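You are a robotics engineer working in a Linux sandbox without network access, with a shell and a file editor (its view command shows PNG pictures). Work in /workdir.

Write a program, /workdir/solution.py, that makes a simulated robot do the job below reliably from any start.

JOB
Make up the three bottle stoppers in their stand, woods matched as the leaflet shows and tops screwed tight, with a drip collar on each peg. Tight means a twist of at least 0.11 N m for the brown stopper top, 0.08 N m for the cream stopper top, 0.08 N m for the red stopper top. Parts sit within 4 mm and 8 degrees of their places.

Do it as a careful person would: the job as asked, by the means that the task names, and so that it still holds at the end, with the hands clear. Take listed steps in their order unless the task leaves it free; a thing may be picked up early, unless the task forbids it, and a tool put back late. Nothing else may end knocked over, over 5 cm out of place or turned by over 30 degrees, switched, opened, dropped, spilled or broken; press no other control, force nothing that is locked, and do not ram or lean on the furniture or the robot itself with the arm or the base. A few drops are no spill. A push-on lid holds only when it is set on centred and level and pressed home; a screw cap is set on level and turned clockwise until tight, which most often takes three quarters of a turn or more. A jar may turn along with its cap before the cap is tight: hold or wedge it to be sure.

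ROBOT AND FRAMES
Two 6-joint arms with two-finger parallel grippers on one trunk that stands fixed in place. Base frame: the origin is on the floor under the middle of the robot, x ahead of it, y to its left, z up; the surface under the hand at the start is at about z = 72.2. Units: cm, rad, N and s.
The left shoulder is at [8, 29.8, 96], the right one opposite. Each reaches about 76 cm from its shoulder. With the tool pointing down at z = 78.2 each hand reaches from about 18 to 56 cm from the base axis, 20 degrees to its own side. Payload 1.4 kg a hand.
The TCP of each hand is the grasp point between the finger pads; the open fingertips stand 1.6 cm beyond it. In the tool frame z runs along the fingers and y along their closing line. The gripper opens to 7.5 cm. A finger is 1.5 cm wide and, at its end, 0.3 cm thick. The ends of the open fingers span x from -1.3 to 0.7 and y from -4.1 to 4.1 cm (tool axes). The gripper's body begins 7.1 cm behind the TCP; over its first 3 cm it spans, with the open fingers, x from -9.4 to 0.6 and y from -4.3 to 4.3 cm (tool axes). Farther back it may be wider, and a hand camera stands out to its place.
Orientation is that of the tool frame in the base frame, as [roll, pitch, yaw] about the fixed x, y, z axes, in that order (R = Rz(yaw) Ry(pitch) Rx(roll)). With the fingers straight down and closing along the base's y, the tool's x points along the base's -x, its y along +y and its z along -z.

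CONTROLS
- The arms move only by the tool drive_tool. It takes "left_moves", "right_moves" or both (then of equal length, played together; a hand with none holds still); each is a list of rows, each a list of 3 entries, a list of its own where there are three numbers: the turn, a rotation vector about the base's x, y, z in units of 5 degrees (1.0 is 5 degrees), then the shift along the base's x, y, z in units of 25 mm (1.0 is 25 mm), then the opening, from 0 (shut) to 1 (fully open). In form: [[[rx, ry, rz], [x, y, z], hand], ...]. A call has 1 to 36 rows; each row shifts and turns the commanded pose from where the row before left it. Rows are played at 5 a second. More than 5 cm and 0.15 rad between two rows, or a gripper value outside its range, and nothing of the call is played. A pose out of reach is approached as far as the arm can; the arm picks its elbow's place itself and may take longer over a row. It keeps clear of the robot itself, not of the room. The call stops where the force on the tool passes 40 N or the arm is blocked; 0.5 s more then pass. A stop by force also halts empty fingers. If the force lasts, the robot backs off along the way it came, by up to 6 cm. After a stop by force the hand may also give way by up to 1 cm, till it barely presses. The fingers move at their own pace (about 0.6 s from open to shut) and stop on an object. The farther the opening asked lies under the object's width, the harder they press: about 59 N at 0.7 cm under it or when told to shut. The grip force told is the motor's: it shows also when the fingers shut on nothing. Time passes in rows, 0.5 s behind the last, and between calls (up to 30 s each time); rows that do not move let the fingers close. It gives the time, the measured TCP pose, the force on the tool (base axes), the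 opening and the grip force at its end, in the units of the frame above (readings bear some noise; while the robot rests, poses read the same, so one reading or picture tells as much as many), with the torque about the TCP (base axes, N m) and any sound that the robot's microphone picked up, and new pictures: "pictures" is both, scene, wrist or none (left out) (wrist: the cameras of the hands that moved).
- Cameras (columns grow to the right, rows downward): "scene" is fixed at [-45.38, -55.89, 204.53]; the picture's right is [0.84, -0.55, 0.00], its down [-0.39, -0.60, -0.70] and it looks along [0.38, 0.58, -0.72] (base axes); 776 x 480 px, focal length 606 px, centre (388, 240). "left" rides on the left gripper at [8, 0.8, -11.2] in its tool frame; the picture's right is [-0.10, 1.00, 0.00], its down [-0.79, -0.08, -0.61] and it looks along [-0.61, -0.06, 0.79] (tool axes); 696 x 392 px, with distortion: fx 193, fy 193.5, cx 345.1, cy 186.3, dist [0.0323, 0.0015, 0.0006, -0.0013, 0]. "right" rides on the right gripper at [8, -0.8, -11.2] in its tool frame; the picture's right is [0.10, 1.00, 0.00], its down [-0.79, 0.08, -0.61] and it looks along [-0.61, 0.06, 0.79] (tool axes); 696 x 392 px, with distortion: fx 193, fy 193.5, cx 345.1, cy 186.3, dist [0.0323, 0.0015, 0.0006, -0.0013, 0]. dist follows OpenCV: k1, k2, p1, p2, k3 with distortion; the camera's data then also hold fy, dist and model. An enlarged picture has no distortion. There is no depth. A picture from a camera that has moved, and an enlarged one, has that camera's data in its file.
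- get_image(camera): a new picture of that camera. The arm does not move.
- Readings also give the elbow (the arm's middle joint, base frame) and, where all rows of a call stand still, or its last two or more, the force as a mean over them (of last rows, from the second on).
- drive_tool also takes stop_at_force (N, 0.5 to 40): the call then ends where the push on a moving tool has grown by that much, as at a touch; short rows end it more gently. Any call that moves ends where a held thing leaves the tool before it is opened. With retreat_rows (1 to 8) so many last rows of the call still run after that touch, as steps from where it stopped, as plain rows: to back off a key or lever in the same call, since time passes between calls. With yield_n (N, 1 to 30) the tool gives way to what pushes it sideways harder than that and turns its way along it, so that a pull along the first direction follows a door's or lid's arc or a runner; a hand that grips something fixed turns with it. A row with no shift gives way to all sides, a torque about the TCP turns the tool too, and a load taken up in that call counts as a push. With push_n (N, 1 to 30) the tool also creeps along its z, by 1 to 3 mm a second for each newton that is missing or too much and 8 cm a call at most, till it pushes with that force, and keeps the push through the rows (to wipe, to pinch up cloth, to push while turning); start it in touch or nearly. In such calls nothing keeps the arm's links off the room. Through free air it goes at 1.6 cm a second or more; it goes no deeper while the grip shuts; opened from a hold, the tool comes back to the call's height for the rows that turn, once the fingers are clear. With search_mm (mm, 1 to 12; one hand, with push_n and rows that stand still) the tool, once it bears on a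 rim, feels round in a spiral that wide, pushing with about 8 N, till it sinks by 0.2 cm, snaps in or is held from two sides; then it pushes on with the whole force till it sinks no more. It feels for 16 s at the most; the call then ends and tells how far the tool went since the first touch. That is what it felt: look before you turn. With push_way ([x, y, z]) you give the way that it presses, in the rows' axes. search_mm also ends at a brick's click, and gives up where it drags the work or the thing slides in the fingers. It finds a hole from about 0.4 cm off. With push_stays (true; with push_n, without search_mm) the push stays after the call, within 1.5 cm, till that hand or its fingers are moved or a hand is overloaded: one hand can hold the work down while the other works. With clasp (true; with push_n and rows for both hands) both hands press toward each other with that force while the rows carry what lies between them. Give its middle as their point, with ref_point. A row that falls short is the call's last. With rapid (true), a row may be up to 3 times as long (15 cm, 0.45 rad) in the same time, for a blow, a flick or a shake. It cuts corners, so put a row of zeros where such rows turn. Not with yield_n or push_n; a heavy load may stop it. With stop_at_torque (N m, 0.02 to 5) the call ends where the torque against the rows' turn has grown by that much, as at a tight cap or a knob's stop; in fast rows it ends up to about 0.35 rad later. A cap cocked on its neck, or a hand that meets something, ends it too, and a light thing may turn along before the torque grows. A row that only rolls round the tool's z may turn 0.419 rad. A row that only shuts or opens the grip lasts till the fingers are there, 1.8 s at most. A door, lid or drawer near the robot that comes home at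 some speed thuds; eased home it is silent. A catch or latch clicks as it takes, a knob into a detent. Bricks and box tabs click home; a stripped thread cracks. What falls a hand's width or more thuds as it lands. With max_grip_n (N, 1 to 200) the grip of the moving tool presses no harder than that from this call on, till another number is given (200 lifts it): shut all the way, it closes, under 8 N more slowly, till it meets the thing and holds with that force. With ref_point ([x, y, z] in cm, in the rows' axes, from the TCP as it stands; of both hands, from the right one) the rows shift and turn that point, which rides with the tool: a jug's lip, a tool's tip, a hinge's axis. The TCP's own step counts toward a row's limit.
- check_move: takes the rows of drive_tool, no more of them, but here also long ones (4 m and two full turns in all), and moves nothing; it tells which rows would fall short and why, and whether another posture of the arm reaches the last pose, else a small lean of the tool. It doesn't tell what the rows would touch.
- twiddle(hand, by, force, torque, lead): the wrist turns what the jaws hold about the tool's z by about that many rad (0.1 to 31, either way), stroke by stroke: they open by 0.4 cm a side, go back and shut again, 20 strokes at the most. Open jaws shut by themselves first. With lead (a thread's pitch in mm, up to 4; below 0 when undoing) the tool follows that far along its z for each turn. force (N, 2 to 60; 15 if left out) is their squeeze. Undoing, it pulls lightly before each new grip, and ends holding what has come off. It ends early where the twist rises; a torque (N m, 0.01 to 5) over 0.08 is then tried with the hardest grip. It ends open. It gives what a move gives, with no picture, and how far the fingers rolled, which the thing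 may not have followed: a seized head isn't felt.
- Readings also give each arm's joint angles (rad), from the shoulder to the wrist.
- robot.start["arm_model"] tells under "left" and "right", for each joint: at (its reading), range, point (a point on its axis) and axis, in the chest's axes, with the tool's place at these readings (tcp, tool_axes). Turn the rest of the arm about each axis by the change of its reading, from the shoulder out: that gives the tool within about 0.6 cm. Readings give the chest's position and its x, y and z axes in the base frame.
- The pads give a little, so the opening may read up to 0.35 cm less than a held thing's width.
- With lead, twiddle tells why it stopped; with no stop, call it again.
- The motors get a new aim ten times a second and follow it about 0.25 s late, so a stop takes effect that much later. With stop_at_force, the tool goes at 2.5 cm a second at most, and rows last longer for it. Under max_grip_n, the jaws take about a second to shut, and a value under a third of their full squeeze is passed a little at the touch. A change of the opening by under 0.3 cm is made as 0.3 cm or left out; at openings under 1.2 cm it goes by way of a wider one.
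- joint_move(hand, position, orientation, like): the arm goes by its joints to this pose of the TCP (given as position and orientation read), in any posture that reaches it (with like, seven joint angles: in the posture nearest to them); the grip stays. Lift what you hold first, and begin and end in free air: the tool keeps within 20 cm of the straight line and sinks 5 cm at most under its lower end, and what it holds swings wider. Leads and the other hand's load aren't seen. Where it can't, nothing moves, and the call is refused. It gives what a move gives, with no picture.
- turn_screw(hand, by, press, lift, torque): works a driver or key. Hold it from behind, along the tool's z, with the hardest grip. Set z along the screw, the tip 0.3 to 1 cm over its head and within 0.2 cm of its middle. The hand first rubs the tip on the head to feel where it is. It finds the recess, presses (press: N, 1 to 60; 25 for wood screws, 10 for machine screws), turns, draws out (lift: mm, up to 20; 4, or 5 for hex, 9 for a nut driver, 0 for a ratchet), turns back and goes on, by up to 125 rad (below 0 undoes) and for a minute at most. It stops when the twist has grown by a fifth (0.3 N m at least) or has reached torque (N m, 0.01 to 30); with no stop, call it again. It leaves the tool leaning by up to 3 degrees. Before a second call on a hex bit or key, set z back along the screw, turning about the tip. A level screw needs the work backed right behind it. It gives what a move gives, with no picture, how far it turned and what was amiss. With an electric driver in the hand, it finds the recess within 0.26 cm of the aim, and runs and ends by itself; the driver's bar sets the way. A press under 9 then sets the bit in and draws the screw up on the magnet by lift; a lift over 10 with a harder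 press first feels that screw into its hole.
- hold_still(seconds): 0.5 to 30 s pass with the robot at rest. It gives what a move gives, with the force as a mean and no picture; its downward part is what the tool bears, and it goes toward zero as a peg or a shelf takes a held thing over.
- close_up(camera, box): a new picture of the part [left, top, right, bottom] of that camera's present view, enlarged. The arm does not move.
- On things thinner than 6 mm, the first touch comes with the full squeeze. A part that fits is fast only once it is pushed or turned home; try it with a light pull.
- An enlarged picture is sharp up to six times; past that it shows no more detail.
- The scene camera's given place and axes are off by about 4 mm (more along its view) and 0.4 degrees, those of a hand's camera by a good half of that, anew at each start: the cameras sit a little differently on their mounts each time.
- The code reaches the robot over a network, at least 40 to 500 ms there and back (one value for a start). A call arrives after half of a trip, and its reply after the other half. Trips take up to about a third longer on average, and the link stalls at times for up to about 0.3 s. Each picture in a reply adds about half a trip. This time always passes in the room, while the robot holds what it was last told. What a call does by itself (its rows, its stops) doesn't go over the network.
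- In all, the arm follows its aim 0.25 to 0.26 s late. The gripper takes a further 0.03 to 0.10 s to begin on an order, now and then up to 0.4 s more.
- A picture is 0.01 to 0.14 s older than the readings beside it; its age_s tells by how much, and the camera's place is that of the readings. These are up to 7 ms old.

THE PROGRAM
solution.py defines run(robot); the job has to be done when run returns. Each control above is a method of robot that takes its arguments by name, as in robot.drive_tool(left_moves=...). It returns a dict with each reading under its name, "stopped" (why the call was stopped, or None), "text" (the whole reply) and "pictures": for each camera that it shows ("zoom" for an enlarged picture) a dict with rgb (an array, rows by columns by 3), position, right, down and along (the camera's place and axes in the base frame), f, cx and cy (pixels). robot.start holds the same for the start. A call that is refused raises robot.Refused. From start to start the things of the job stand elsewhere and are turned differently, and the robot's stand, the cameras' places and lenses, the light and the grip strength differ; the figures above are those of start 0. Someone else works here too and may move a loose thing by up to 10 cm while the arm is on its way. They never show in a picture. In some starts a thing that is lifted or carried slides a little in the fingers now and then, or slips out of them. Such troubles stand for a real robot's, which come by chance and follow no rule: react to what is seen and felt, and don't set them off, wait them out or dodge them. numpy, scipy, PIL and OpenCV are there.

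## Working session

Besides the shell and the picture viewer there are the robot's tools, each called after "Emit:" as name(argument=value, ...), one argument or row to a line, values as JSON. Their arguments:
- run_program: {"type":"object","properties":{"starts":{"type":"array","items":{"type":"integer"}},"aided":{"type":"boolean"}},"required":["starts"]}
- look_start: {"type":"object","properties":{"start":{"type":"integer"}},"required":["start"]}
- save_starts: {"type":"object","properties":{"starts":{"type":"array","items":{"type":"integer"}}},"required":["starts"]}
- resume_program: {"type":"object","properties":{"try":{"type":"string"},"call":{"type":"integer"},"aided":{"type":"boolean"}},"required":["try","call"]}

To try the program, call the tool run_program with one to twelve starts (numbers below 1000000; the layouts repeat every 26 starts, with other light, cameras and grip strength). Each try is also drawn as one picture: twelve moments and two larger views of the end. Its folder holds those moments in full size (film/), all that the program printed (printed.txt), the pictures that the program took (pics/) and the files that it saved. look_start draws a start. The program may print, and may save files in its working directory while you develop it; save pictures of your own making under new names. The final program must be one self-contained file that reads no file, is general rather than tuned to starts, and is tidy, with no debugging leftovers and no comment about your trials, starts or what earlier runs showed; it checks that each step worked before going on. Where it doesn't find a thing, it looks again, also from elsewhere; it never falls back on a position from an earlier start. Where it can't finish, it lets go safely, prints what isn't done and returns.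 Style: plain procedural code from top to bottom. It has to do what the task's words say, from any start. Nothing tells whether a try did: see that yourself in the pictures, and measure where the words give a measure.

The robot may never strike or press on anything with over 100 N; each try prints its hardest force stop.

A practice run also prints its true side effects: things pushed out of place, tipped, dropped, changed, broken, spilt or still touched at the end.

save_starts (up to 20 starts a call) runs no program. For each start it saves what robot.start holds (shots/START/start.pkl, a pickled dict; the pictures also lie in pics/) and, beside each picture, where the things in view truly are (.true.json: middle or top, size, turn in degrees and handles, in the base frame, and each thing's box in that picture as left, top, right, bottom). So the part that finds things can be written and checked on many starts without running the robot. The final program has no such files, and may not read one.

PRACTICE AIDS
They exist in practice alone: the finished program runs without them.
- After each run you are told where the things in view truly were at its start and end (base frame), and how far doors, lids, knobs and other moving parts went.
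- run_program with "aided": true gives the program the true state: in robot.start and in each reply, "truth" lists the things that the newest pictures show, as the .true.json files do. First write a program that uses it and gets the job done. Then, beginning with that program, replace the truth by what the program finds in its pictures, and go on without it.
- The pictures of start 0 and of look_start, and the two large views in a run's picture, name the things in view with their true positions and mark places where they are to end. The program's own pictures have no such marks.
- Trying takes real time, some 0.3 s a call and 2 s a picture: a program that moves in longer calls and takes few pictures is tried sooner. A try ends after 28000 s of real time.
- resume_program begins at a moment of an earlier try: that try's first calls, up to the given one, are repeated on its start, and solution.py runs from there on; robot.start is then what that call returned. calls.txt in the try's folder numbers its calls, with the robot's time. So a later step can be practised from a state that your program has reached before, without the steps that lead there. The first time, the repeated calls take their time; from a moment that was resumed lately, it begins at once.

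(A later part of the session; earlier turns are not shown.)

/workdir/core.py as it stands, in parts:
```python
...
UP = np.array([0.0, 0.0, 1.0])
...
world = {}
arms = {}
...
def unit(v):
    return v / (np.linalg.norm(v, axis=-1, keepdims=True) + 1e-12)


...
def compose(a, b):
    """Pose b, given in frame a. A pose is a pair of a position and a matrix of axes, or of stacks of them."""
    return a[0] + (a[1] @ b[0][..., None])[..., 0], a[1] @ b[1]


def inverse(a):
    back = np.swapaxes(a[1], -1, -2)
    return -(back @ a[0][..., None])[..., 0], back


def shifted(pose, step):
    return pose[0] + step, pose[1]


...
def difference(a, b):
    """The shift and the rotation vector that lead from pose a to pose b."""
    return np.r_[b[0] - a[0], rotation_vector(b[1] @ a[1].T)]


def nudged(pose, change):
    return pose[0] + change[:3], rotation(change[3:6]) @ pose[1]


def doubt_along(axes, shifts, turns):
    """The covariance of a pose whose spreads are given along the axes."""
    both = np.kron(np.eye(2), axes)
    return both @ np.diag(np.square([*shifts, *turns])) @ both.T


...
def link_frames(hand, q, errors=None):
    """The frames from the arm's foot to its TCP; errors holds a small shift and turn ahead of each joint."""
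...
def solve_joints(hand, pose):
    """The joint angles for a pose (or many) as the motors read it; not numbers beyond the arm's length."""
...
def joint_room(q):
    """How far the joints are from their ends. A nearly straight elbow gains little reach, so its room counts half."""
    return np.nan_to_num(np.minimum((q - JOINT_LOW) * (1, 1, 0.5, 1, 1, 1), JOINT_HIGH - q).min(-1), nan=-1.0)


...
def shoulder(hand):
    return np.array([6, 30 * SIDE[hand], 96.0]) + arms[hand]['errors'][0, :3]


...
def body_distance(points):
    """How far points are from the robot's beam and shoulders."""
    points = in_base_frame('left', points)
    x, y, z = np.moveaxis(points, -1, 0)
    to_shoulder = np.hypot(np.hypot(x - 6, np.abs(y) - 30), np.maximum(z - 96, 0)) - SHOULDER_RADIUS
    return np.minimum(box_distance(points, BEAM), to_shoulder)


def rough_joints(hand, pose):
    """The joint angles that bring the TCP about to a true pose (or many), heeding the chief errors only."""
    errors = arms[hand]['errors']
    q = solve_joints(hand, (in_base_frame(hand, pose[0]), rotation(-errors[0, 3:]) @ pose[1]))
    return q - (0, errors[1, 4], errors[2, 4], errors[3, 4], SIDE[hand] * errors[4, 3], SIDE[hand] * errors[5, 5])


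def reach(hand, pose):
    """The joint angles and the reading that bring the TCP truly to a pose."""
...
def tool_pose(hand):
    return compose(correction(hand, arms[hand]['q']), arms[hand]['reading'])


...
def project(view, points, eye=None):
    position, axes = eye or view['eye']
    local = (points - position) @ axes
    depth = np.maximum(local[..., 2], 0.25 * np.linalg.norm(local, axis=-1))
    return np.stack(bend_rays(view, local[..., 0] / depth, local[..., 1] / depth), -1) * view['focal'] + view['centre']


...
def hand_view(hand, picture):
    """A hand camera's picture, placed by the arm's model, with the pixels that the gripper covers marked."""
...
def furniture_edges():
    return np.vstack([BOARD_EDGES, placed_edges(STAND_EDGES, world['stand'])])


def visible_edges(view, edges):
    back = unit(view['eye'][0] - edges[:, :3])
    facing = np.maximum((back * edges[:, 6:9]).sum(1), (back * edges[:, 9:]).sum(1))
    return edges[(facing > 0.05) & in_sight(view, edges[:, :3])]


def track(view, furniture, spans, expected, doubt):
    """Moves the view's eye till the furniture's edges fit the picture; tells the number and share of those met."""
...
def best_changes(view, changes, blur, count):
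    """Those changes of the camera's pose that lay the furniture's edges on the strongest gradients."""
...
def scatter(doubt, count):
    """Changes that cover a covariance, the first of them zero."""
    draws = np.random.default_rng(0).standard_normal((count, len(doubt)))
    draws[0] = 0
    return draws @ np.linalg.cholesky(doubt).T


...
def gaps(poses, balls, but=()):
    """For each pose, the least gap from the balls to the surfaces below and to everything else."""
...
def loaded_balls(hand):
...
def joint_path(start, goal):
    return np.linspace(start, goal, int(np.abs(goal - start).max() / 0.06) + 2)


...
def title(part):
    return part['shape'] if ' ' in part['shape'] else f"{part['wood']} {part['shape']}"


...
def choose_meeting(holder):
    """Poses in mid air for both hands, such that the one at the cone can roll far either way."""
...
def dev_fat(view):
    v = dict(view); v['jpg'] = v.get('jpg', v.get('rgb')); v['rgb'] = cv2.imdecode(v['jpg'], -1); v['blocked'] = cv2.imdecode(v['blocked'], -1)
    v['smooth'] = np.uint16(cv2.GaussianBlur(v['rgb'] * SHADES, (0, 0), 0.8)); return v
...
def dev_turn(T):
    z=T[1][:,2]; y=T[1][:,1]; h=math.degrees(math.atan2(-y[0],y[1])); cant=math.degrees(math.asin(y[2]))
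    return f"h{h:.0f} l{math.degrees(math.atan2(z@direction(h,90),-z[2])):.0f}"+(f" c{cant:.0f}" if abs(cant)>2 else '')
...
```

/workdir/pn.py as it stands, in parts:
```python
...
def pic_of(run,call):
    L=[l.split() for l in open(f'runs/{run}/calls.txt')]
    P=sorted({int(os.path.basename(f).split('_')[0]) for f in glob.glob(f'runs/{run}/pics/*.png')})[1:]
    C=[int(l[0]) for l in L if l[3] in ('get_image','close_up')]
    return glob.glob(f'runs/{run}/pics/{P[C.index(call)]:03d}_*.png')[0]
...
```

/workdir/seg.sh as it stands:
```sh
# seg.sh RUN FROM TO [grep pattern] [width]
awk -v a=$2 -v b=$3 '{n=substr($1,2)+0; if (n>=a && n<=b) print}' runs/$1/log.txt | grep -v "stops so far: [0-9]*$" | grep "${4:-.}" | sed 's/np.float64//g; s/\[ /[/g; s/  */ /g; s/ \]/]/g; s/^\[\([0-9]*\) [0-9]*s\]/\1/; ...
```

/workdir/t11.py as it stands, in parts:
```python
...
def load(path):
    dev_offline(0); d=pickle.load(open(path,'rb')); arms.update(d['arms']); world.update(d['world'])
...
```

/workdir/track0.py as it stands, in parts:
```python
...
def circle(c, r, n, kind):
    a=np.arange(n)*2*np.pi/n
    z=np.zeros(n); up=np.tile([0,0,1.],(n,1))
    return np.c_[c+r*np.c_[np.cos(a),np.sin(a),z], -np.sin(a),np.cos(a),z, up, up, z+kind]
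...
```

View /workdir/runs/039_start26/film.png

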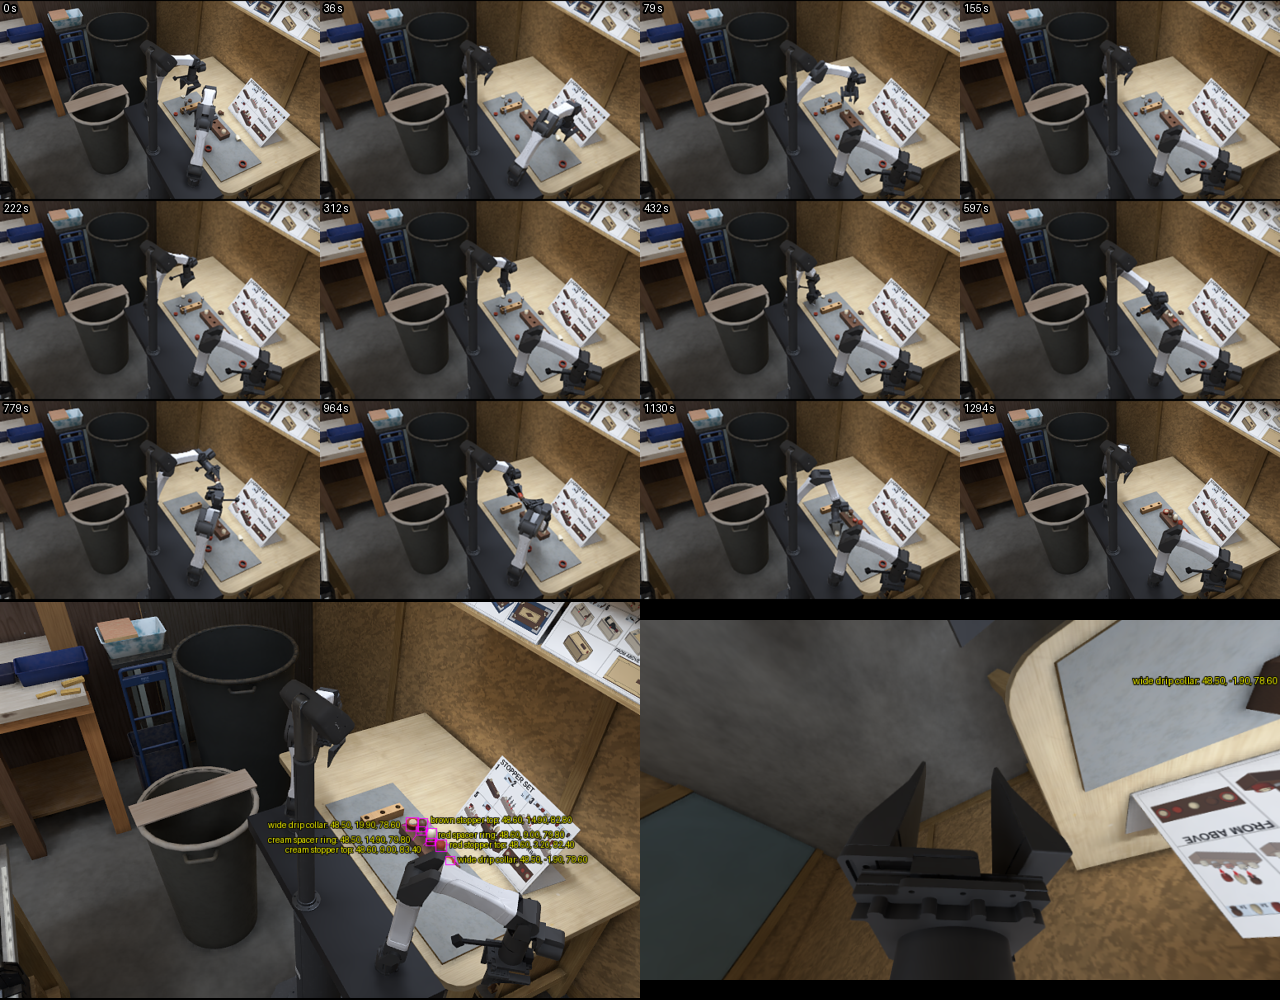

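```bash
cd /workdir && sh seg.sh 039_start26 775 781 . 230 | head -20; ls runs/039_start26/*.pkl | tr '\n' ' '; cat t11.py; cat dev.py | head -120
```

```text
775 SEATED? tight red stopper right [(.56), (.57), (.56), (.21), (.14)] 128 [.2 .08 -.07] .53 err [-.1 . .05] tilt .0/0
775 rss 305 cpu 161
775 STEP 2 middle cream top
775 PLAN cream top left 5.52 h72 l-32 c-20 opening 4.84 stations 350
775 route left 15.33
777 follow None .05 68 [-.01 .15 -.01 -. -. -.13]
777 follow (2, 2, .15) .52 72 [2.11 -1. .02 -.09 .01 -1.39]
777 follow (11, 11, .4) .52 72 [2.12 -1. .03 -.1 .01 -1.4]
777 sight left False .29 3 .04 [.06 -.03 -. -.04 -.1 -.04] .39
778 confirm cream top [(.1), (.08)] 42 moved [1.17 -.51 .11] err [1.65 -.64 .18] tilt 88.8/90
778 TROUBLE the cream top is not where it was
778 rss 305 cpu 165
779 force left [3.2 -1.2 -2.7] q [.5 1.38 .53 .79 1.12 1.75] w 4.82
779 call drive_tool {} STOPPED stopped in row 2 (left hand): the force on the tool passed its limit at 40 N (the readings are from after the stop); the commanded pose is now the measured one
779 TROUBLE the left arm was stopped: stopped in row 2 (left hand): the force on the tool passed its limit at 40 N (the readings are from after the stop); the commanded pose is now the measured one
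779 rss 305 cpu 165
780 force left [-3.6 16.9 -1.4] q [.5 1.31 .53 .85 1.12 1.75] w 4.82
runs/039_start26/k0280_hold.pkl runs/039_start26/k0283_hold.pkl runs/039_start26/k0287_hold.pkl runs/039_start26/k0296_seat.pkl runs/039_start26/k0306_hold.pkl runs/039_start26/k0309_hold.pkl runs/039_start26/k0313_hold.pkl runs/039_start26/k0322_seat.pkl runs/039_start26/k0332_hold.pkl runs/039_start26/k0350_hold.pkl runs/039_start26/k0353_hold.pkl runs/039_start26/k0357_hold.pkl runs/039_start26/k0367_seat.pkl runs/039_start26/k0377_hold.pkl runs/039_start26/k0380_hold.pkl runs/039_start26/k0384_hold.pkl runs/039_start26/k0395_seat.pkl runs/039_start26/k0405_hold.pkl runs/039_start26/k0408_hold.pkl runs/039_start26/k0412_hold.pkl runs/039_start26/k0421_seat.pkl runs/039_start26/k0431_hold.pkl runs/039_start26/k0434_hold.pkl runs/039_start26/k0438_hold.pkl runs/039_start26/k0457_hold.pkl runs/039_start26/k0466_seat.pkl runs/039_start26/k0517_hold.pkl runs/039_start26/k0535_hold.pkl runs/039_start26/k0538_hold.pkl runs/039_start26/k0542_hold.pkl runs/039_start26/k0561_hold.pkl runs/039_start26/k0622_hold.pkl runs/039_start26/k0625_hold.pkl runs/039_start26/k0629_hold.pkl runs/039_start26/k0638_seat.pkl runs/039_start26/k0648_hold.pkl runs/039_start26/k0651_hold.pkl runs/039_start26/k0655_hold.pkl runs/039_start26/k0669_hold.pkl runs/039_start26/k0672_hold.pkl runs/039_start26/k0676_hold.pkl runs/039_start26/k0685_seat.pkl runs/039_start26/k0695_hold.pkl runs/039_start26/k0700_hold.pkl runs/039_start26/k0759_hold.pkl runs/039_start26/k0762_hold.pkl runs/039_start26/k0766_hold.pkl runs/039_start26/k0775_seat.pkl runs/039_start26/k0800_hold.pkl runs/039_start26/k0829_hold.pkl runs/039_start26/k0847_hold.pkl runs/039_start26/k0850_hold.pkl runs/039_start26/k0854_hold.pkl runs/039_start26/k0869_hold.pkl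 runs/039_start26/k0872_hold.pkl runs/039_start26/k0876_hold.pkl runs/039_start26/k0885_seat.pkl runs/039_start26/k0895_hold.pkl runs/039_start26/k0898_hold.pkl runs/039_start26/k0902_hold.pkl runs/039_start26/k0911_seat.pkl runs/039_start26/k0922_hold.pkl runs/039_start26/k0925_hold.pkl runs/039_start26/k0929_hold.pkl runs/039_start26/k0938_seat.pkl runs/039_start26/k0951_seat.pkl runs/039_start26/k0961_seat.pkl runs/039_start26/m0096.pkl runs/039_start26/m0106.pkl runs/039_start26/m0122.pkl runs/039_start26/m0133.pkl runs/039_start26/s0096_missing.pkl runs/039_start26/s0106_missing.pkl runs/039_start26/s0122_missing.pkl runs/039_start26/s0133_missing.pkl runs/039_start26/s0143_found.pkl runs/039_start26/s0152_trouble.pkl runs/039_start26/s0269_found.pkl runs/039_start26/s0296_steel_cone.pkl runs/039_start26/s0322_steel_cone.pkl runs/039_start26/s0367_steel_cone.pkl runs/039_start26/s0395_brown_ring.pkl runs/039_start26/s0421_red_ring.pkl runs/039_start26/s0466_cream_ring.pkl runs/039_start26/s0469_trouble.pkl runs/039_start26/s0492_found.pkl runs/039_start26/s0496_trouble.pkl runs/039_start26/s0506_found.pkl runs/039_start26/s0638_brown_top.pkl runs/039_start26/s0666_trouble.pkl runs/039_start26/s0685_found.pkl runs/039_start26/s0775_tight_red_stopper.pkl runs/039_start26/s0778_trouble.pkl runs/039_start26/s0779_trouble.pkl runs/039_start26/s0790_found.pkl runs/039_start26/s0808_trouble.pkl runs/039_start26/s0819_found.pkl runs/039_start26/s0866_trouble.pkl runs/039_start26/s0885_found.pkl runs/039_start26/s0911_red_collar.pkl runs/039_start26/s0938_red_collar.pkl runs/039_start26/s0961_found.pkl from core import *
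import pickle, sys, glob
def load(path):
    dev_offline(0); d=pickle.load(open(path,'rb')); arms.update(d['arms']); world.update(d['world'])
if __name__=='__main__':
    load(sorted(glob.glob('runs/028_start2/s065*trouble.pkl'))[1])
    hand='right'; arm=arms[hand]; part=arm['held']; shape=part['shape']
    print(len(clear_spots(part)), clear_spots(part))
    for tilt in (82,60,45,20,0):
        for spot in clear_spots(part)[:8]:
            best=min(pose_costs(hand,holding_poses(arm['hold'],pose),6.5,[part])[0].min() for pose in poses_on_spot(shape,spot,tilt)[::2])
            print(tilt,spot,best)
import pickle as _pickle, time as _time, os as _os
np.set_printoptions(precision=2, suppress=True, linewidth=220)
_dev = dict(n=0, time=0, truth=None, t0=_time.time(), quiet=False, offline=False)
def dev_log(*a):
    s = ' '.join(str(np.round(x, 2)) if isinstance(x, (float, np.floating)) else str(x) for x in a)
    if _dev['offline']:
        if not _dev['quiet']: print(s)
        return
    with open('log.txt', 'a') as f: f.write(f"[{_dev['n']} {_dev['time']:.0f}s] {s}\n")
def dev_call(control, arguments, reply):
    _dev['n'] += 1
    _dev['time'] = reply.get('time', _dev['time'])
    if reply.get('truth'): _dev['truth'] = reply['truth']
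    extra = [l for l in reply['text'].split('\n') if not l.startswith(('time', 'left', 'right', 'chest', 'pictures', 'truth', 'stops so far')) and 'times; it has' not in l and not l.startswith('taken') and l.strip()]
    if control == 'drive_tool':
        for h in arms:
            if h + '_moves' in arguments:
                F = np.array(reply.get(h + '_ft_force', [0, 0, 0]))
                if np.linalg.norm(F) > 26 or reply['stopped']: dev_log('  force', h, F, 'q', arms[h]['q'], 'w', arms[h]['width'])
    if reply['stopped'] or extra: dev_log('  call', control, {k: v for k, v in arguments.items() if 'moves' not in k and k != 'pictures'}, 'STOPPED' if reply['stopped'] else '', '|'.join(extra)[:300])
def dev_slim(view):
    return {k: (cv2.imencode('.png', v)[1] if k == 'blocked' else v) for k, v in view.items() if k not in ('smooth', 'gradients', 'rgb')}
def dev_fat(view):
    v = dict(view); v['jpg'] = v.get('jpg', v.get('rgb')); v['rgb'] = cv2.imdecode(v['jpg'], -1); v['blocked'] = cv2.imdecode(v['blocked'], -1)
    v['smooth'] = np.uint16(cv2.GaussianBlur(v['rgb'] * SHADES, (0, 0), 0.8)); return v
def dev_save(name, obj):
    _pickle.dump(obj, open(name + '.pkl', 'wb'))

class _Offline:
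    class Refused(Exception): pass
    def __init__(self, start): self.start = start
def dev_offline(start=0):
    _dev['offline'] = True
    begin(_Offline(_pickle.load(open(f'/workdir/shots/{start}/start.pkl', 'rb'))))
def dev_truth(hand=None, show=True):
    """truth in the board frame"""
    out = []
    for t in _dev['truth'] or []:
        if 'board' in t['name']: _dev['board'] = np.array(t['centre'][:2] + [73.4])
    for t in _dev['truth'] or []:
        out.append(dict(t, c=np.array(t['centre']) - _dev['board']))
    return out
def dev_near(point, radius=6):
    return '; '.join(f"{t['name'].split()[0]} {t['name'].split()[-1]} {t['c']} y{t['yaw']:.0f} t{t['tilt']}" for t in dev_truth() if np.linalg.norm((t['c'] - point)[:2]) < radius and 'board' not in t['name'] or 'stand' in t['name'])
def dev_state(name):
    import resource; dev_log('  rss', resource.getrusage(resource.RUSAGE_SELF).ru_maxrss // 1024, 'cpu', int(_time.process_time()))
    A = {h: dict(a, **({'sample view': dev_slim(a['sample view'])} if 'sample view' in a else {})) for h, a in arms.items()}
    dev_save('s%04d_%s' % (_dev['n'], name.replace(' ', '_')), dict(arms=A, world={k: v for k, v in world.items() if k not in ('robot', 'vote')}, n=_dev['n'], board=_dev.get('board')))
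def dev_resume(robot, path):
    d = _pickle.load(open(path, 'rb'))
    begin(robot); arms.update(d['arms']); world.update(d.get('world', {})); _dev['n'] = d.get('n', 0); _dev['board'] = d.get('board')
    for a in arms.values():
        if 'sample view' in a: a['sample view'] = dev_fat(a['sample view'])
    old = {h: arms[h]['reading'] for h in arms}
    take_readings(robot.start)
    for h in arms:
        off = difference(old[h], arms[h]['reading'])
        if np.abs(off).max() > 0.3: arms[h]['aim'] = arms[h]['reading']; dev_log('resume differs', h, off)
    return d

def dev_survey(path):
    """load a survey offline"""
    d = _pickle.load(open(path, 'rb')); dev_offline(0); arms.update(d['arms'])
    views = [dev_fat(v) for v in d['views'] + d.get('more', [])]; _dev['spots'] = d.get('spots')
    for v in views:
        half = v['width']/2
        for side in (-1, 1):
            c = [(x, side*(half+out), z) for x, z, th in ((0.9, 1.8, 0.5), (-0.7, 1.8, 0.5), (0.9, -4.5, 2.6), (0.9, -6.0, 2.6), (-9.4, -4.2, 1.0)) for out in (-0.05, th)]
            e = compose(inverse(v['reading']), v['given'])
            cv2.fillConvexPoly(v['blocked'], cv2.convexHull(np.round(project(v, np.array(c), e)).astype(np.int32)), 255)
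    _dev['truth'] = d['truth']
    return views
def dev_draw(items, views, name='m', size=200, cols=8):
    """items: (shape, pose, label); one row of crops for each"""
    rows = []
    for shape, pose, label in items:
        c = middle(shape, pose); crops = []
        good = [v for v in views if in_picture(v, c[None])[0]]
        good.sort(key=lambda v: np.linalg.norm(v['eye'][0]-c)/v['focal'][0])
        for v in good[:cols]:
            px = project(v, c); rad = (length(shape)/2+1.6)*np.abs(project(v, c+0.1*np.eye(3))-px).max()/0.1
            k = size/2/rad; M = np.array([[k, 0, size/2-k*px[0]], [0, k, size/2-k*px[1]]])
            im = cv2.warpAffine(v['rgb'], M, (size, size), flags=cv2.INTER_CUBIC)
            P, T, s = outline(shape, pose, v['eye'][0]); s &= in_sight(v, P)
            for p in project(v, P[s]): cv2.circle(im, tuple(np.round((M@np.r_[p, 1])*16).astype(int)), 10 if size < 300 else 16, (0, 255, 0), -1, cv2.LINE_AA, 4)
            crops.append(im)
        crops += [np.zeros((size, size, 3), np.uint8)]*(cols-len(crops))
        row = np.hstack(crops); cv2.putText(row, label, (2, 12), 0, 0.42, (0, 255, 255)); rows.append(row)
    cv2.imwrite(f'/workdir/v/{name}.png', np.vstack(rows)[..., ::-1])

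def dev_turn(T):
    z=T[1][:,2]; y=T[1][:,1]; h=math.degrees(math.atan2(-y[0],y[1])); cant=math.degrees(math.asin(y[2]))
    return f"h{h:.0f} l{math.degrees(math.atan2(z@direction(h,90),-z[2])):.0f}"+(f" c{cant:.0f}" if abs(cant)>2 else '')
def dev_miss(part, pose):
    """estimate minus truth"""
    if not _dev['truth']: return ''
    shape = part['shape']
    if kind(shape) == 'stopper': shape = 'cone'
    try: T = [t for t in dev_truth() if t['name'].split()[-1] == kind(shape)]
    except Exception: return 'no board'
    if not T: return 'no truth'
    c = middle(shape, pose); t = min(T, key=lambda t: np.linalg.norm(t['c'] - c))
    return f"err {c - t['c']} tilt {angle_between(pose[1][:, 2], UP):.1f}/{t['tilt']}"
def dev_peek(hand):
    return ''
def dev_shot(name, view, items, stand=None):
    if _dev['offline']: return
    im = cv2.imdecode(view['jpg'], -1); pts = []
    for shape, pose in items:
        P, T, s = outline(shape, pose, view['eye'][0]); pts.append(P[s])
    if stand is not None: pts.append(stand_outline(stand, view)[0])
    for P in pts:
        for p in project(view, P): cv2.circle(im, tuple(np.round(p*16).astype(int).tolist()), 18, (0, 255, 0), -1, cv2.LINE_AA, 4)
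    cv2.putText(im, f"{_dev['n']} {name}", (4, 22), 0, 0.8, (255, 255, 0), 2)
    cv2.imwrite(f"z{_dev['n']:04d}_{name}.jpg", im[..., ::-1])
def dev_hook(*a): pass

def dev_stand():
    try: return [f"true {t['c'][:2]} {t['yaw']}" for t in dev_truth() if t['name'].endswith('stand')]
    except Exception: return ''
```

```bash
cd /workdir && python - <<'E'
import pn,cv2
from PIL import Image
print(pn.pic_of('runs/039_start26',777))
E
cat pn.py; ls runs/039_start26/film | head -20
```

```text
# pn.py RUN CALL... : picture files of these calls
import sys,glob,os
def pic_of(run,call):
    L=[l.split() for l in open(f'runs/{run}/calls.txt')]
    P=sorted({int(os.path.basename(f).split('_')[0]) for f in glob.glob(f'runs/{run}/pics/*.png')})[1:]
    C=[int(l[0]) for l in L if l[3] in ('get_image','close_up')]
    return glob.glob(f'runs/{run}/pics/{P[C.index(call)]:03d}_*.png')[0]
if __name__=='__main__':
    for c in sys.argv[2:]: print(pic_of(sys.argv[1],int(c)))
00_0s.png
01_36s.png
02_79s.png
03_155s.png
04_222s.png
05_312s.png
06_432s.png
07_597s.png
08_779s.png
09_964s.png
10_1130s.png
11_1294s.pngTraceback (most recent call last):
  File "<stdin>", line 3, in <module>
  File "/workdir/pn.py", line 4, in pic_of
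    L=[l.split() for l in open(f'runs/{run}/calls.txt')]
                          ~~~~^^^^^^^^^^^^^^^^^^^^^^^^^
FileNotFoundError: [Errno 2] No such file or directory: 'runs/runs/039_start26/calls.txt'
```

```bash
cd /workdir && python - <<'E'
import pn,cv2,numpy as np
from t11 import *
p=pn.pic_of('039_start26',777); print(p)
a=cv2.imread(p)
load('runs/039_start26/s0778_trouble.pkl')
arm=arms['left']
print(arm['q'], difference(arm['reading'],arm['aim']))
for f in link_frames('left',arm['q'],arm['errors']): print(f[0])
print(world['leaflet'][0], [(title(p),p['pose'][0]) for p in world['parts']])
b=cv2.imread('runs/039_start26/z0778_confirm.jpg')
cv2.imwrite('v/m.png',np.hstack([a,b]))
E
sed -n 774,781p runs/039_start26/calls.txt
```

```text
runs/039_start26/pics/831_left.png
[0.5  1.34 0.52 0.72 1.13 1.75] [-0.39  0.22 -1.2   0.01  0.03  0.01]
[-34.09  21.26  21.83]
[-32.51  20.39  21.83]
[-9.98  8.17 27.85]
[12.04 -3.77 26.98]
[15.01 -5.37 20.42]
[14.97 -5.19 20.68]
[ 15.56 -18.17   9.41]
[26.01 -8.86 -0.57] [('steel cone', array([6. , 0. , 0.4])), ('red ring', array([6. , 0. , 5.6])), ('cream top', array([ 14.73, -20.26,   1.76])), ('red collar', array([ -9.6 , -16.11,  -0.03])), ('red collar', array([  3.3 , -36.25,  -0.05])), ('tight brown stopper', array([6. , 5.8, 0.4])), ('tight red stopper', array([ 6. , -5.8,  0.4]))]
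774 1053.0 s get_image
775 1053.4 s close_up
776 1059.2 s drive_tool
777 1059.4 s get_image
778 1060.6 s close_up
779 1062.0 s drive_tool
780 1063.1 s drive_tool
781 1068.4 s drive_toolTraceback (most recent call last):
  File "<stdin>", line 11, in <module>
    return _nx.concatenate(arrs, 1, dtype=dtype, casting=casting)
           ~~~~~~~~~~~~~~~^^^^^^^^^^^^^^^^^^^^^^^^^^^^^^^^^^^^^^^
ValueError: all the input array dimensions except for the concatenation axis must match exactly, but along dimension 0, the array at index 0 has size 392 and the array at index 1 has size 390
```

View /workdir/v/m.png

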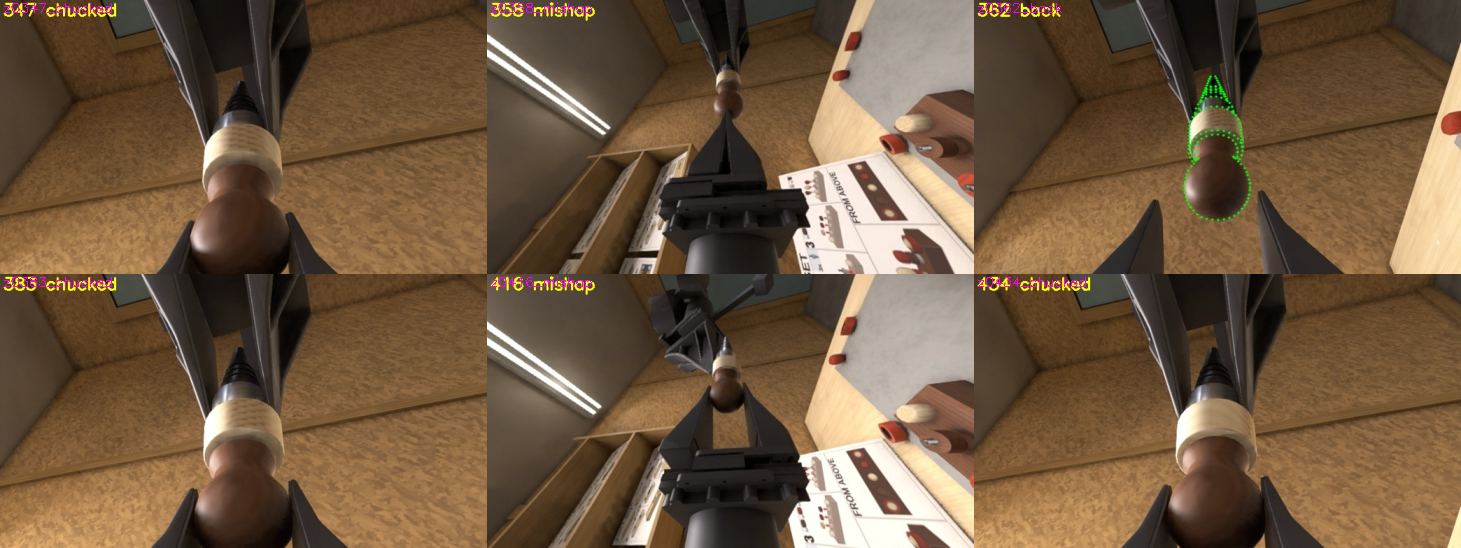

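```bash
cd /workdir && python - <<'E'
import pn,cv2,numpy as np
from t11 import *
p=pn.pic_of('039_start26',777)
a=cv2.imread(p)
load('runs/039_start26/s0778_trouble.pkl')
arm=arms['left']
import json
v=dev_fat(arm['sample view'])
tool=tool_pose('left'); mount=compose(inverse(v['tool']),v['eye']); v['eye']=compose(tool,mount)
for px in project(v,visible_edges(v,furniture_edges())[:,:3]): cv2.circle(a,tuple(int(x) for x in px),1,(0,255,0),-1)
b=cv2.imread('runs/039_start26/z0778_confirm.jpg')
cv2.imwrite('v/m.png',np.hstack([a[:390],b]))
E
```

```text
(no output)
```

View /workdir/v/m.png

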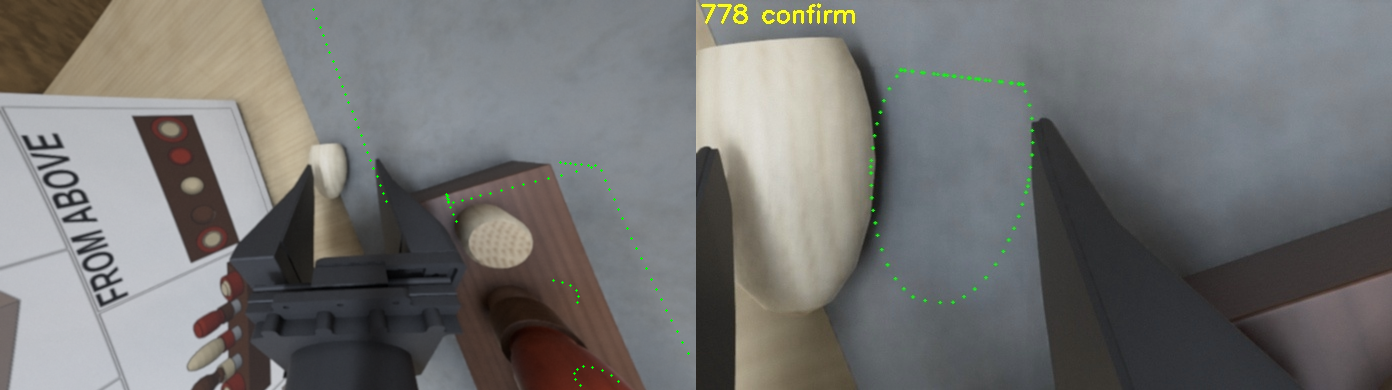

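```bash
cd /workdir && grep -c drift runs/039_*/log.txt | tr '\n' ' '; grep -h "sight.*False" runs/039_*/log.txt | cut -c1-150 | awk '$7>0 || 1' | head -50; cat runs/039_start26/pics/831_left.json | head -c 700
```

```text
runs/039_start26/log.txt:0 runs/039_start27/log.txt:0 runs/039_start28/log.txt:0 runs/039_start31/log.txt:0 runs/039_start38/log.txt:0 runs/039_start40/log.txt:0 runs/039_start42/log.txt:0 runs/039_start43/log.txt:0 runs/039_start46/log.txt:0 runs/039_start51/log.txt:0 [64 85s] sight left False 0.33 131 0.54 [-0.29 -0.19 -0.07  0.04  0.07 -0.19] 6.49
[92 126s] sight left False 0.3 39 0.13 [ 0.07 -0.01 -0.07  0.08 -0.27  0.85] 8.87
[105 144s] sight right False 0.3 32 1.0 [-0.01  0.05 -0.03  0.12  0.09  0.06] 0.47
[114 163s] sight left False 0.29 143 0.58 [-0.18 -0.14 -0.08  0.12  0.14 -0.05] 4.01
[119 166s] sight left False 0.29 172 0.59 [ 0.29 -0.04  0.14 -0.16 -0.71  0.45] 14.47
[142 197s] sight right False 0.3 0 0.0 [0. 0. 0. 0. 0. 0.] 0.0
[189 252s] sight left False 0.28 45 0.16 [ 0.    0.04  0.    0.01 -0.01  0.22] 0.65
[541 702s] sight left False 0.28 151 0.6 [-0.    0.09  0.08 -0.09  0.09 -0.28] 2.01
[563 733s] sight right False 0.34 0 0.0 [0. 0. 0. 0. 0. 0.] 0.0
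[566 735s] sight right False 0.33 8 0.23 [-0.   -0.01  0.01 -0.03 -0.06 -0.11] 0.15
[637 855s] sight left False 0.27 113 0.48 [-0.02 -0.02 -0.01 -0.01 -0.04 -0.15] 0.35
[640 862s] sight left False 0.27 112 0.59 [ 0.03 -0.07 -0.    0.25  0.03  0.08] 1.19
[647 869s] sight left False 0.27 89 0.48 [ 0.02  0.06 -0.    0.22  0.05  0.1 ] 1.04
[654 875s] sight left False 0.27 132 0.56 [-0.05 -0.07  0.    0.06 -0.07 -0.07] 0.7
[702 935s] sight right False 0.36 0 0.0 [0. 0. 0. 0. 0. 0.] 0.0
[705 937s] sight right False 0.35 3 0.1 [-0.    0.01 -0.01  0.05 -0.04 -0.08] 0.11
[777 1059s] sight left False 0.29 3 0.04 [ 0.06 -0.03 -0.   -0.04 -0.1  -0.04] 0.39
[807 1101s] sight right False 0.29 76 0.58 [-0.02 -0.01  0.01 -0.1   0.11  0.07] 0.35
[821 1125s] sight left False 0.28 69 0.53 [ 0.02  0.01  0.11  0.34  0.41 -0.36] 5.7
[828 1133s] sight left False 0.28 81 0.53 [-0.04  0.04  0.1   0.38  0.38 -0.06] 4.3
[924 1246s] sight right False 0.28 160 0.57 [ 0.    0.07  0.07 -0.13 -0.1   0.01] 1.01
[928 1248s] sight right False 0.28 145 0.58 [ 0.01  0.02  0.08 -0.15 -0.11 -0.02] 0.83
[945 1269s] sight left False 0.27 131 0.58 [ 0.06 -0.03 -0.05  0.09  0.01  0.07] 0.64
[957 1287s] sight right False 0.28 137 0.57 [-0.05 -0.09  0.01 -0.    0.17  0.12] 1.2
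[960 1289s] sight right False 0.28 121 0.59 [-0.07 -0.07  0.02  0.09  0.    0.13] 0.98
[258 324s] sight right False 0.28 177 0.59 [-0.01  0.03 -0.04  0.02  0.11  0.12] 0.46
[300 382s] sight left False 0.3 118 0.57 [ 0.02 -0.01 -0.05  0.27 -0.12 -0.2 ] 1.54
[303 388s] sight right False 0.37 0 0.0 [0. 0. 0. 0. 0. 0.] 0.0
[306 391s] sight right False 0.36 0 0.0 [0. 0. 0. 0. 0. 0.] 0.0
[312 397s] sight left False 0.3 117 0.57 [ 0.04 -0.03 -0.07  0.12 -0.1  -0.19] 1.15
[359 493s] sight left False 0.3 125 0.58 [ 0.02 -0.03 -0.05  0.25 -0.08 -0.17] 1.28
[366 500s] sight left False 0.27 128 0.59 [ 0.02  0.09  0.02 -0.03  0.04  0.09] 0.7
[375 510s] sight left False 0.27 106 0.51 [-0.03  0.03 -0.02 -0.02 -0.01 -0.09] 0.25
[388 535s] sight left False 0.27 106 0.55 [-0.02 -0.01  0.01  0.11 -0.    0.04] 0.21
[410 573s] sight right False 0.3 178 0.59 [ 0.08 -0.08  0.08 -0.03  0.31 -0.06] 2.23
[414 575s] sight right False 0.3 169 0.57 [ 0.07 -0.01  0.08 -0.01  0.27 -0.01] 1.51
[433 602s] sight left False 0.32 0 0.0 [0. 0. 0. 0. 0. 0.] 0.0
[436 604s] sight left False 0.31 0 0.0 [0. 0. 0. 0. 0. 0.] 0.0
[442 611s] sight right False 0.3 117 0.58 [-0.02  0.04  0.01  0.02 -0.08 -0.02] 0.18
[542 774s] sight left False 0.31 0 0.0 [0. 0. 0. 0. 0. 0.] 0.0
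[545 777s] sight left False 0.31 3 0.1 [-0.03  0.01  0.    0.01  0.02  0.1 ] 0.15
[617 906s] sight right False 0.28 79 0.42 [ 0.01 -0.02  0.03  0.07  0.06 -0.07] 0.25
[624 914s] sight right False 0.28 86 0.46 [-0.02 -0.04 -0.    0.05  0.13 -0.1 ] 0.47
[646 949s] sight left False 0.27 140 0.56 [-0.05  0.16  0.06  0.11 -0.09  0.12] 2.6
[650 952s] sight left False 0.27 146 0.59 [-0.1   0.08  0.05 -0.01 -0.08  0.15] 1.63
[673 984s] sight right False 0.28 172 0.6 [ 0.01  0.    0.06 -0.09  0.11 -0.03] 0.48
[677 986s] sight right False 0.28 164 0.59 [ 0.03  0.02  0.03 -0.1   0.12  0.01] 0.42
[22 34s] sight right False 0.49 170 0.59 [ 0.09 -0.06  0.02 -0.18 -0.51  0.23] 2.81
[52 69s] sight right False 0.3 36 0.84 [-0.05  0.05 -0.1   0.15  0.15  0.15] 1.55
[73 99s] sight left False 0.31 35 0.76 [-0.02  0.02  0.02  0.04  0.01  0.13] 0.24
{"position": [50.25, -9.62, 96.04], "right": [-0.7816, 0.3497, -0.5166], "down": [0.3218, 0.9354, 0.1466], "along": [0.5344, -0.0518, -0.8436], "f": 193.0, "cx": 345.1, "cy": 186.3, "fy": 193.5, "dist": [0.0323, 0.0015, 0.0006, -0.0013, 0], "model": "radial", "age_s": 0.134}
```

```bash
cd /workdir && python - <<'E'
import pn,cv2,numpy as np,json
from t11 import *
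load('runs/039_start26/s0778_trouble.pkl')
arm=arms['left']
for c in (777,778):
    p=pn.pic_of('039_start26',c)
    j=json.load(open(p.replace('.png','.json')))
    print(j['position'], j.get('age_s'), (np.array(j['position'])-arm['reading'][0])@arm['reading'][1])
print(arm['reading'][0], arm['aim'][0], arm['q'], solve_joints('left',arm['aim']))
p=pn.pic_of('039_start26',777); j=json.load(open(p.replace('.png','.json')))
j['rgb']=cv2.imread(p)[...,::-1].copy()
v=hand_view('left',j)
e0=v['eye']
doubt=doubt_along(np.eye(3),(1.5,)*3,(0.06,)*3)
best=[]
for s in best_changes(v,scatter(doubt,4000),3,10):
    v['eye']=nudged(e0,s)
    r=track(v,furniture_edges(),(12,8,8,6,5,4,3,2,2),e0,doubt)
    print(r[:2],difference(e0,v['eye'])*[1,1,1,57,57,57])
    v['eye']=e0
E
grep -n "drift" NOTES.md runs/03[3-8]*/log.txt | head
```

```text
[50.25, -9.62, 96.04] 0.134 [  8.16   0.63 -11.44]
[50.22, -9.59, 95.3] 0.132 [  7.82   1.01 -10.91]
[ 57.39 -10.74  83.97] [ 57.   -10.52  82.77] [0.5  1.34 0.52 0.72 1.13 1.75] [0.5  1.36 0.51 0.73 1.13 1.75]
(np.int64(50), np.float64(0.5494505494505495)) [-0.42  0.06  0.25  2.33  3.14  0.61]
(np.int64(48), np.float64(0.5581395348837209)) [-0.15 -0.25  2.27  2.04  2.    0.73]
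(np.int64(50), np.float64(0.5813953488372093)) [ 0.09 -0.29  1.53  2.5   3.29  0.55]
(np.int64(49), np.float64(0.5568181818181818)) [-0.41  0.04  0.25  2.39  3.18  0.59]
(np.int64(47), np.float64(0.3983050847457627)) [ 0.52 -1.29  4.23  6.43  1.8  -0.79]
(np.int64(42), np.float64(0.39622641509433965)) [-0.37  0.25  2.95  3.34  0.83  0.32]
(np.int64(41), np.float64(0.44086021505376344)) [-0.7   0.6   1.52  3.11  1.28  0.38]
(np.int64(44), np.float64(0.5301204819277109)) [-0.85  0.44 -1.76  2.58  4.45  0.49]
(np.int64(36), np.float64(0.4444444444444444)) [-1.08  1.05 -1.85  3.62  3.84  0.12]
(np.int64(42), np.float64(0.39622641509433965)) [-0.36  0.25  2.96  3.34  0.83  0.32]
```

```bash
cd /workdir && cat > t23.py <<'E'
import glob,json,os,sys,numpy as np
for run in sorted(glob.glob('runs/%s_*'%sys.argv[1])):
    L=[l.split() for l in open(f'{run}/calls.txt')]
    P=sorted({(int(os.path.basename(f).split('_')[0]),f) for f in glob.glob(f'{run}/pics/*.json')})
    P=[p for p in P if p[0]>0]
    C=[(int(l[0]),l[3]) for l in L if l[3] in ('get_image','close_up')]
    d=[]
    for (c0,k0),(c1,k1),(_,f0),(_,f1) in zip(C,C[1:],P,P[1:]):
        if c1==c0+1 and k1=='close_up' and k0=='get_image':
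            a,b=json.load(open(f0)),json.load(open(f1))
            d.append((np.linalg.norm(np.array(a['position'])-b['position']),c0))
    x=np.array([v for v,_ in d])
    print(run[-7:],len(C),len(P),len(x),np.round(np.percentile(x,[50,80,90,97]),3),[(c,round(v,2)) for v,c in d if v>0.12])
E
python t23.py 039 | sed 's/np.float64//g'
```

```text
start26 448 448 167 [0.    0.017 0.036 0.114] [(119, (0.26)), (223, (0.14)), (684, (0.16)), (777, (0.74)), (871, (0.16))]
start27 281 281 107 [0.    0.01  0.02  0.033] [(436, (0.12))]
start28 280 280 105 [0.    0.01  0.014 0.041] []
start31 291 291 108 [0.    0.014 0.039 0.093] [(124, (0.14))]
start38 281 281 107 [0.    0.014 0.037 0.106] [(390, (0.13)), (452, (0.13)), (700, (0.13))]
start40 286 286 107 [0.    0.014 0.032 0.119] [(189, (0.13)), (323, (0.19)), (541, (0.25)), (727, (0.17))]
start42 277 277 104 [0.    0.01  0.027 0.063] []
start43 283 283 107 [0.    0.014 0.037 0.077] [(193, (0.14)), (724, (0.13))]
start46 295 295 114 [0.01  0.031 0.043 0.075] []
start51 291 291 110 [0.01  0.038 0.065 0.093] [(590, (0.2))]
```

```bash
cd /workdir && cat > t24.py <<'E'
from t11 import *
for path in ('runs/039_start26/s0666_trouble.pkl','runs/039_start26/s0866_trouble.pkl'):
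    load(path); hand='left'; arm=arms[hand]
    holding,grasp=choose_meeting(hand)
    goal=reach(hand,holding)[0]
    print(arm['q'],goal, tool_pose(hand)[0], holding[0], dev_turn(tool_pose(hand)), dev_turn(holding))
    balls=loaded_balls(hand)
    path=joint_path(arm['q'],goal)[::4]
    P=link_frames(hand,path,arm['errors'])[-1]
    below,beside=gaps(P,balls)
    pts=P[0][:,None]+balls[:,:3]@np.swapaxes(P[1],1,2)
    for q,p,b,s,x in zip(path,P[0],below,beside,pts): print(q,p,round(b,1),round(s,1),'body',round((body_distance(x)-balls[:,3]).min(),1))
    pose=link_frames(hand, arm['q'], arm['errors'])[-1]
    back = unit((shoulder(hand) - pose[0]) * (1, 1, 0))
    print([round(float(joint_room(rough_joints(hand, shifted(pose, up * UP + pull * back)))),2) for up, pull in ((3, 0), (6, 0), (6, 3), (10, 0), (10, 4), (14, 2), (14, 8), (20, 12))])
E
python t24.py
```

```text
meeting [ 32.  -6. 105. -90.  90.] 0.54 0.56
[ 0.57  1.    0.67  1.35  1.24 -1.76] [0.04 0.04 2.   1.03 0.37 1.51] [ 7.58 -6.68 15.62] [-7.76  3.46 33.63] h-132 l19 c5 h87 l-69
[ 0.57  1.    0.67  1.35  1.24 -1.76] [ 7.53 -6.74 15.66] 1.5 2.1 body 25.5
[ 0.53  0.93  0.77  1.33  1.18 -1.52] [ 6.27 -4.95 16.56] 2.4 2.8 body 26.6
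[ 0.49  0.86  0.87  1.3   1.11 -1.28] [ 4.74 -3.43 17.56] 3.5 1.2 body 26.4
[ 0.46  0.79  0.96  1.28  1.05 -1.05] [ 3.04 -2.21 18.69] 7.5 0.2 body 24.2
[ 0.42  0.72  1.06  1.26  0.99 -0.81] [ 1.27 -1.29 19.96] 10.7 -0.2 body 21.5
[ 0.38  0.65  1.16  1.23  0.92 -0.57] [-0.47 -0.62 21.38] 12.7 0.2 body 19.1
[ 0.34  0.58  1.25  1.21  0.86 -0.33] [-2.08 -0.17 22.93] 15.0 0.6 body 17.3
[ 0.3   0.51  1.35  1.18  0.8  -0.1 ] [-3.52  0.15 24.58] 17.5 1.6 body 16.4
[0.26 0.44 1.45 1.16 0.73 0.14] [-4.73  0.4  26.28] 20.2 2.9 body 16.5
[0.22 0.37 1.54 1.14 0.67 0.38] [-5.69  0.66 27.96] 20.8 3.4 body 17.5
[0.18 0.3  1.64 1.11 0.61 0.62] [-6.41  0.99 29.56] 24.5 3.4 body 19.2
[0.15 0.23 1.74 1.09 0.54 0.85] [-6.93  1.44 31.  ] 25.0 4.1 body 21.3
[0.11 0.16 1.83 1.07 0.48 1.09] [-7.3   2.04 32.22] 25.2 5.7 body 21.3
[0.07 0.09 1.93 1.04 0.42 1.33] [-7.57  2.8  33.15] 25.6 7.7 body 19.0
[-0.01, -1.0, 0.08, -1.0, -0.13, -1.0, -0.14, -1.0]
meeting [ 32.  -2. 110. -90.  90.] 0.47 0.51
[ 0.52  0.93  0.73  1.37  1.38 -1.67] [ 0.18 -0.19  2.32 -0.48  0.35  1.54] [ 8.71 -1.41 17.57] [-8.2  -0.5  38.49] h-124 l11 c2 h79 l-87 c-81
[ 0.52  0.93  0.73  1.37  1.38 -1.67] [ 8.66 -1.42 17.53] 3.2 1.4 body 27.2
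[ 0.49  0.84  0.85  1.23  1.31 -1.43] [ 8.74 -1.61 18.39] 4.1 1.5 body 28.6
[ 0.47  0.76  0.97  1.1   1.23 -1.2 ] [ 8.62 -1.95 19.35] 5.3 0.4 body 29.5
[ 0.44  0.68  1.08  0.96  1.15 -0.96] [ 8.31 -2.4  20.48] 6.7 -0.2 body 29.4
[ 0.42  0.6   1.2   0.82  1.08 -0.72] [ 7.83 -2.92 21.81] 8.5 -0.3 body 29.5
[ 0.39  0.51  1.32  0.69  1.   -0.48] [ 7.17 -3.43 23.36] 10.6 0.2 body 27.1
[ 0.37  0.43  1.44  0.55  0.92 -0.25] [ 6.31 -3.87 25.12] 13.1 0.3 body 25.0
[ 0.34  0.35  1.55  0.41  0.85 -0.01] [ 5.22 -4.16 27.06] 15.9 0.8 body 23.5
[0.32 0.27 1.67 0.28 0.77 0.23] [ 3.88 -4.24 29.12] 19.0 1.6 body 22.6
[0.29 0.18 1.79 0.14 0.7  0.47] [ 2.26 -4.07 31.2 ] 22.1 2.0 body 22.3
[0.27 0.1  1.91 0.   0.62 0.7 ] [ 0.36 -3.65 33.23] 26.4 3.0 body 21.6
[ 0.24  0.02  2.02 -0.14  0.54  0.94] [-1.81 -2.98 35.09] 27.6 3.3 body 20.4
[ 0.22 -0.06  2.14 -0.27  0.47  1.18] [-4.22 -2.1  36.7 ] 27.9 3.9 body 19.3
[ 0.19 -0.14  2.26 -0.41  0.39  1.42] [-6.84 -1.06 37.99] 31.6 5.1 body 18.4
[-0.01, -1.0, 0.03, -1.0, -0.21, -1.0, -0.23, -1.0]
```

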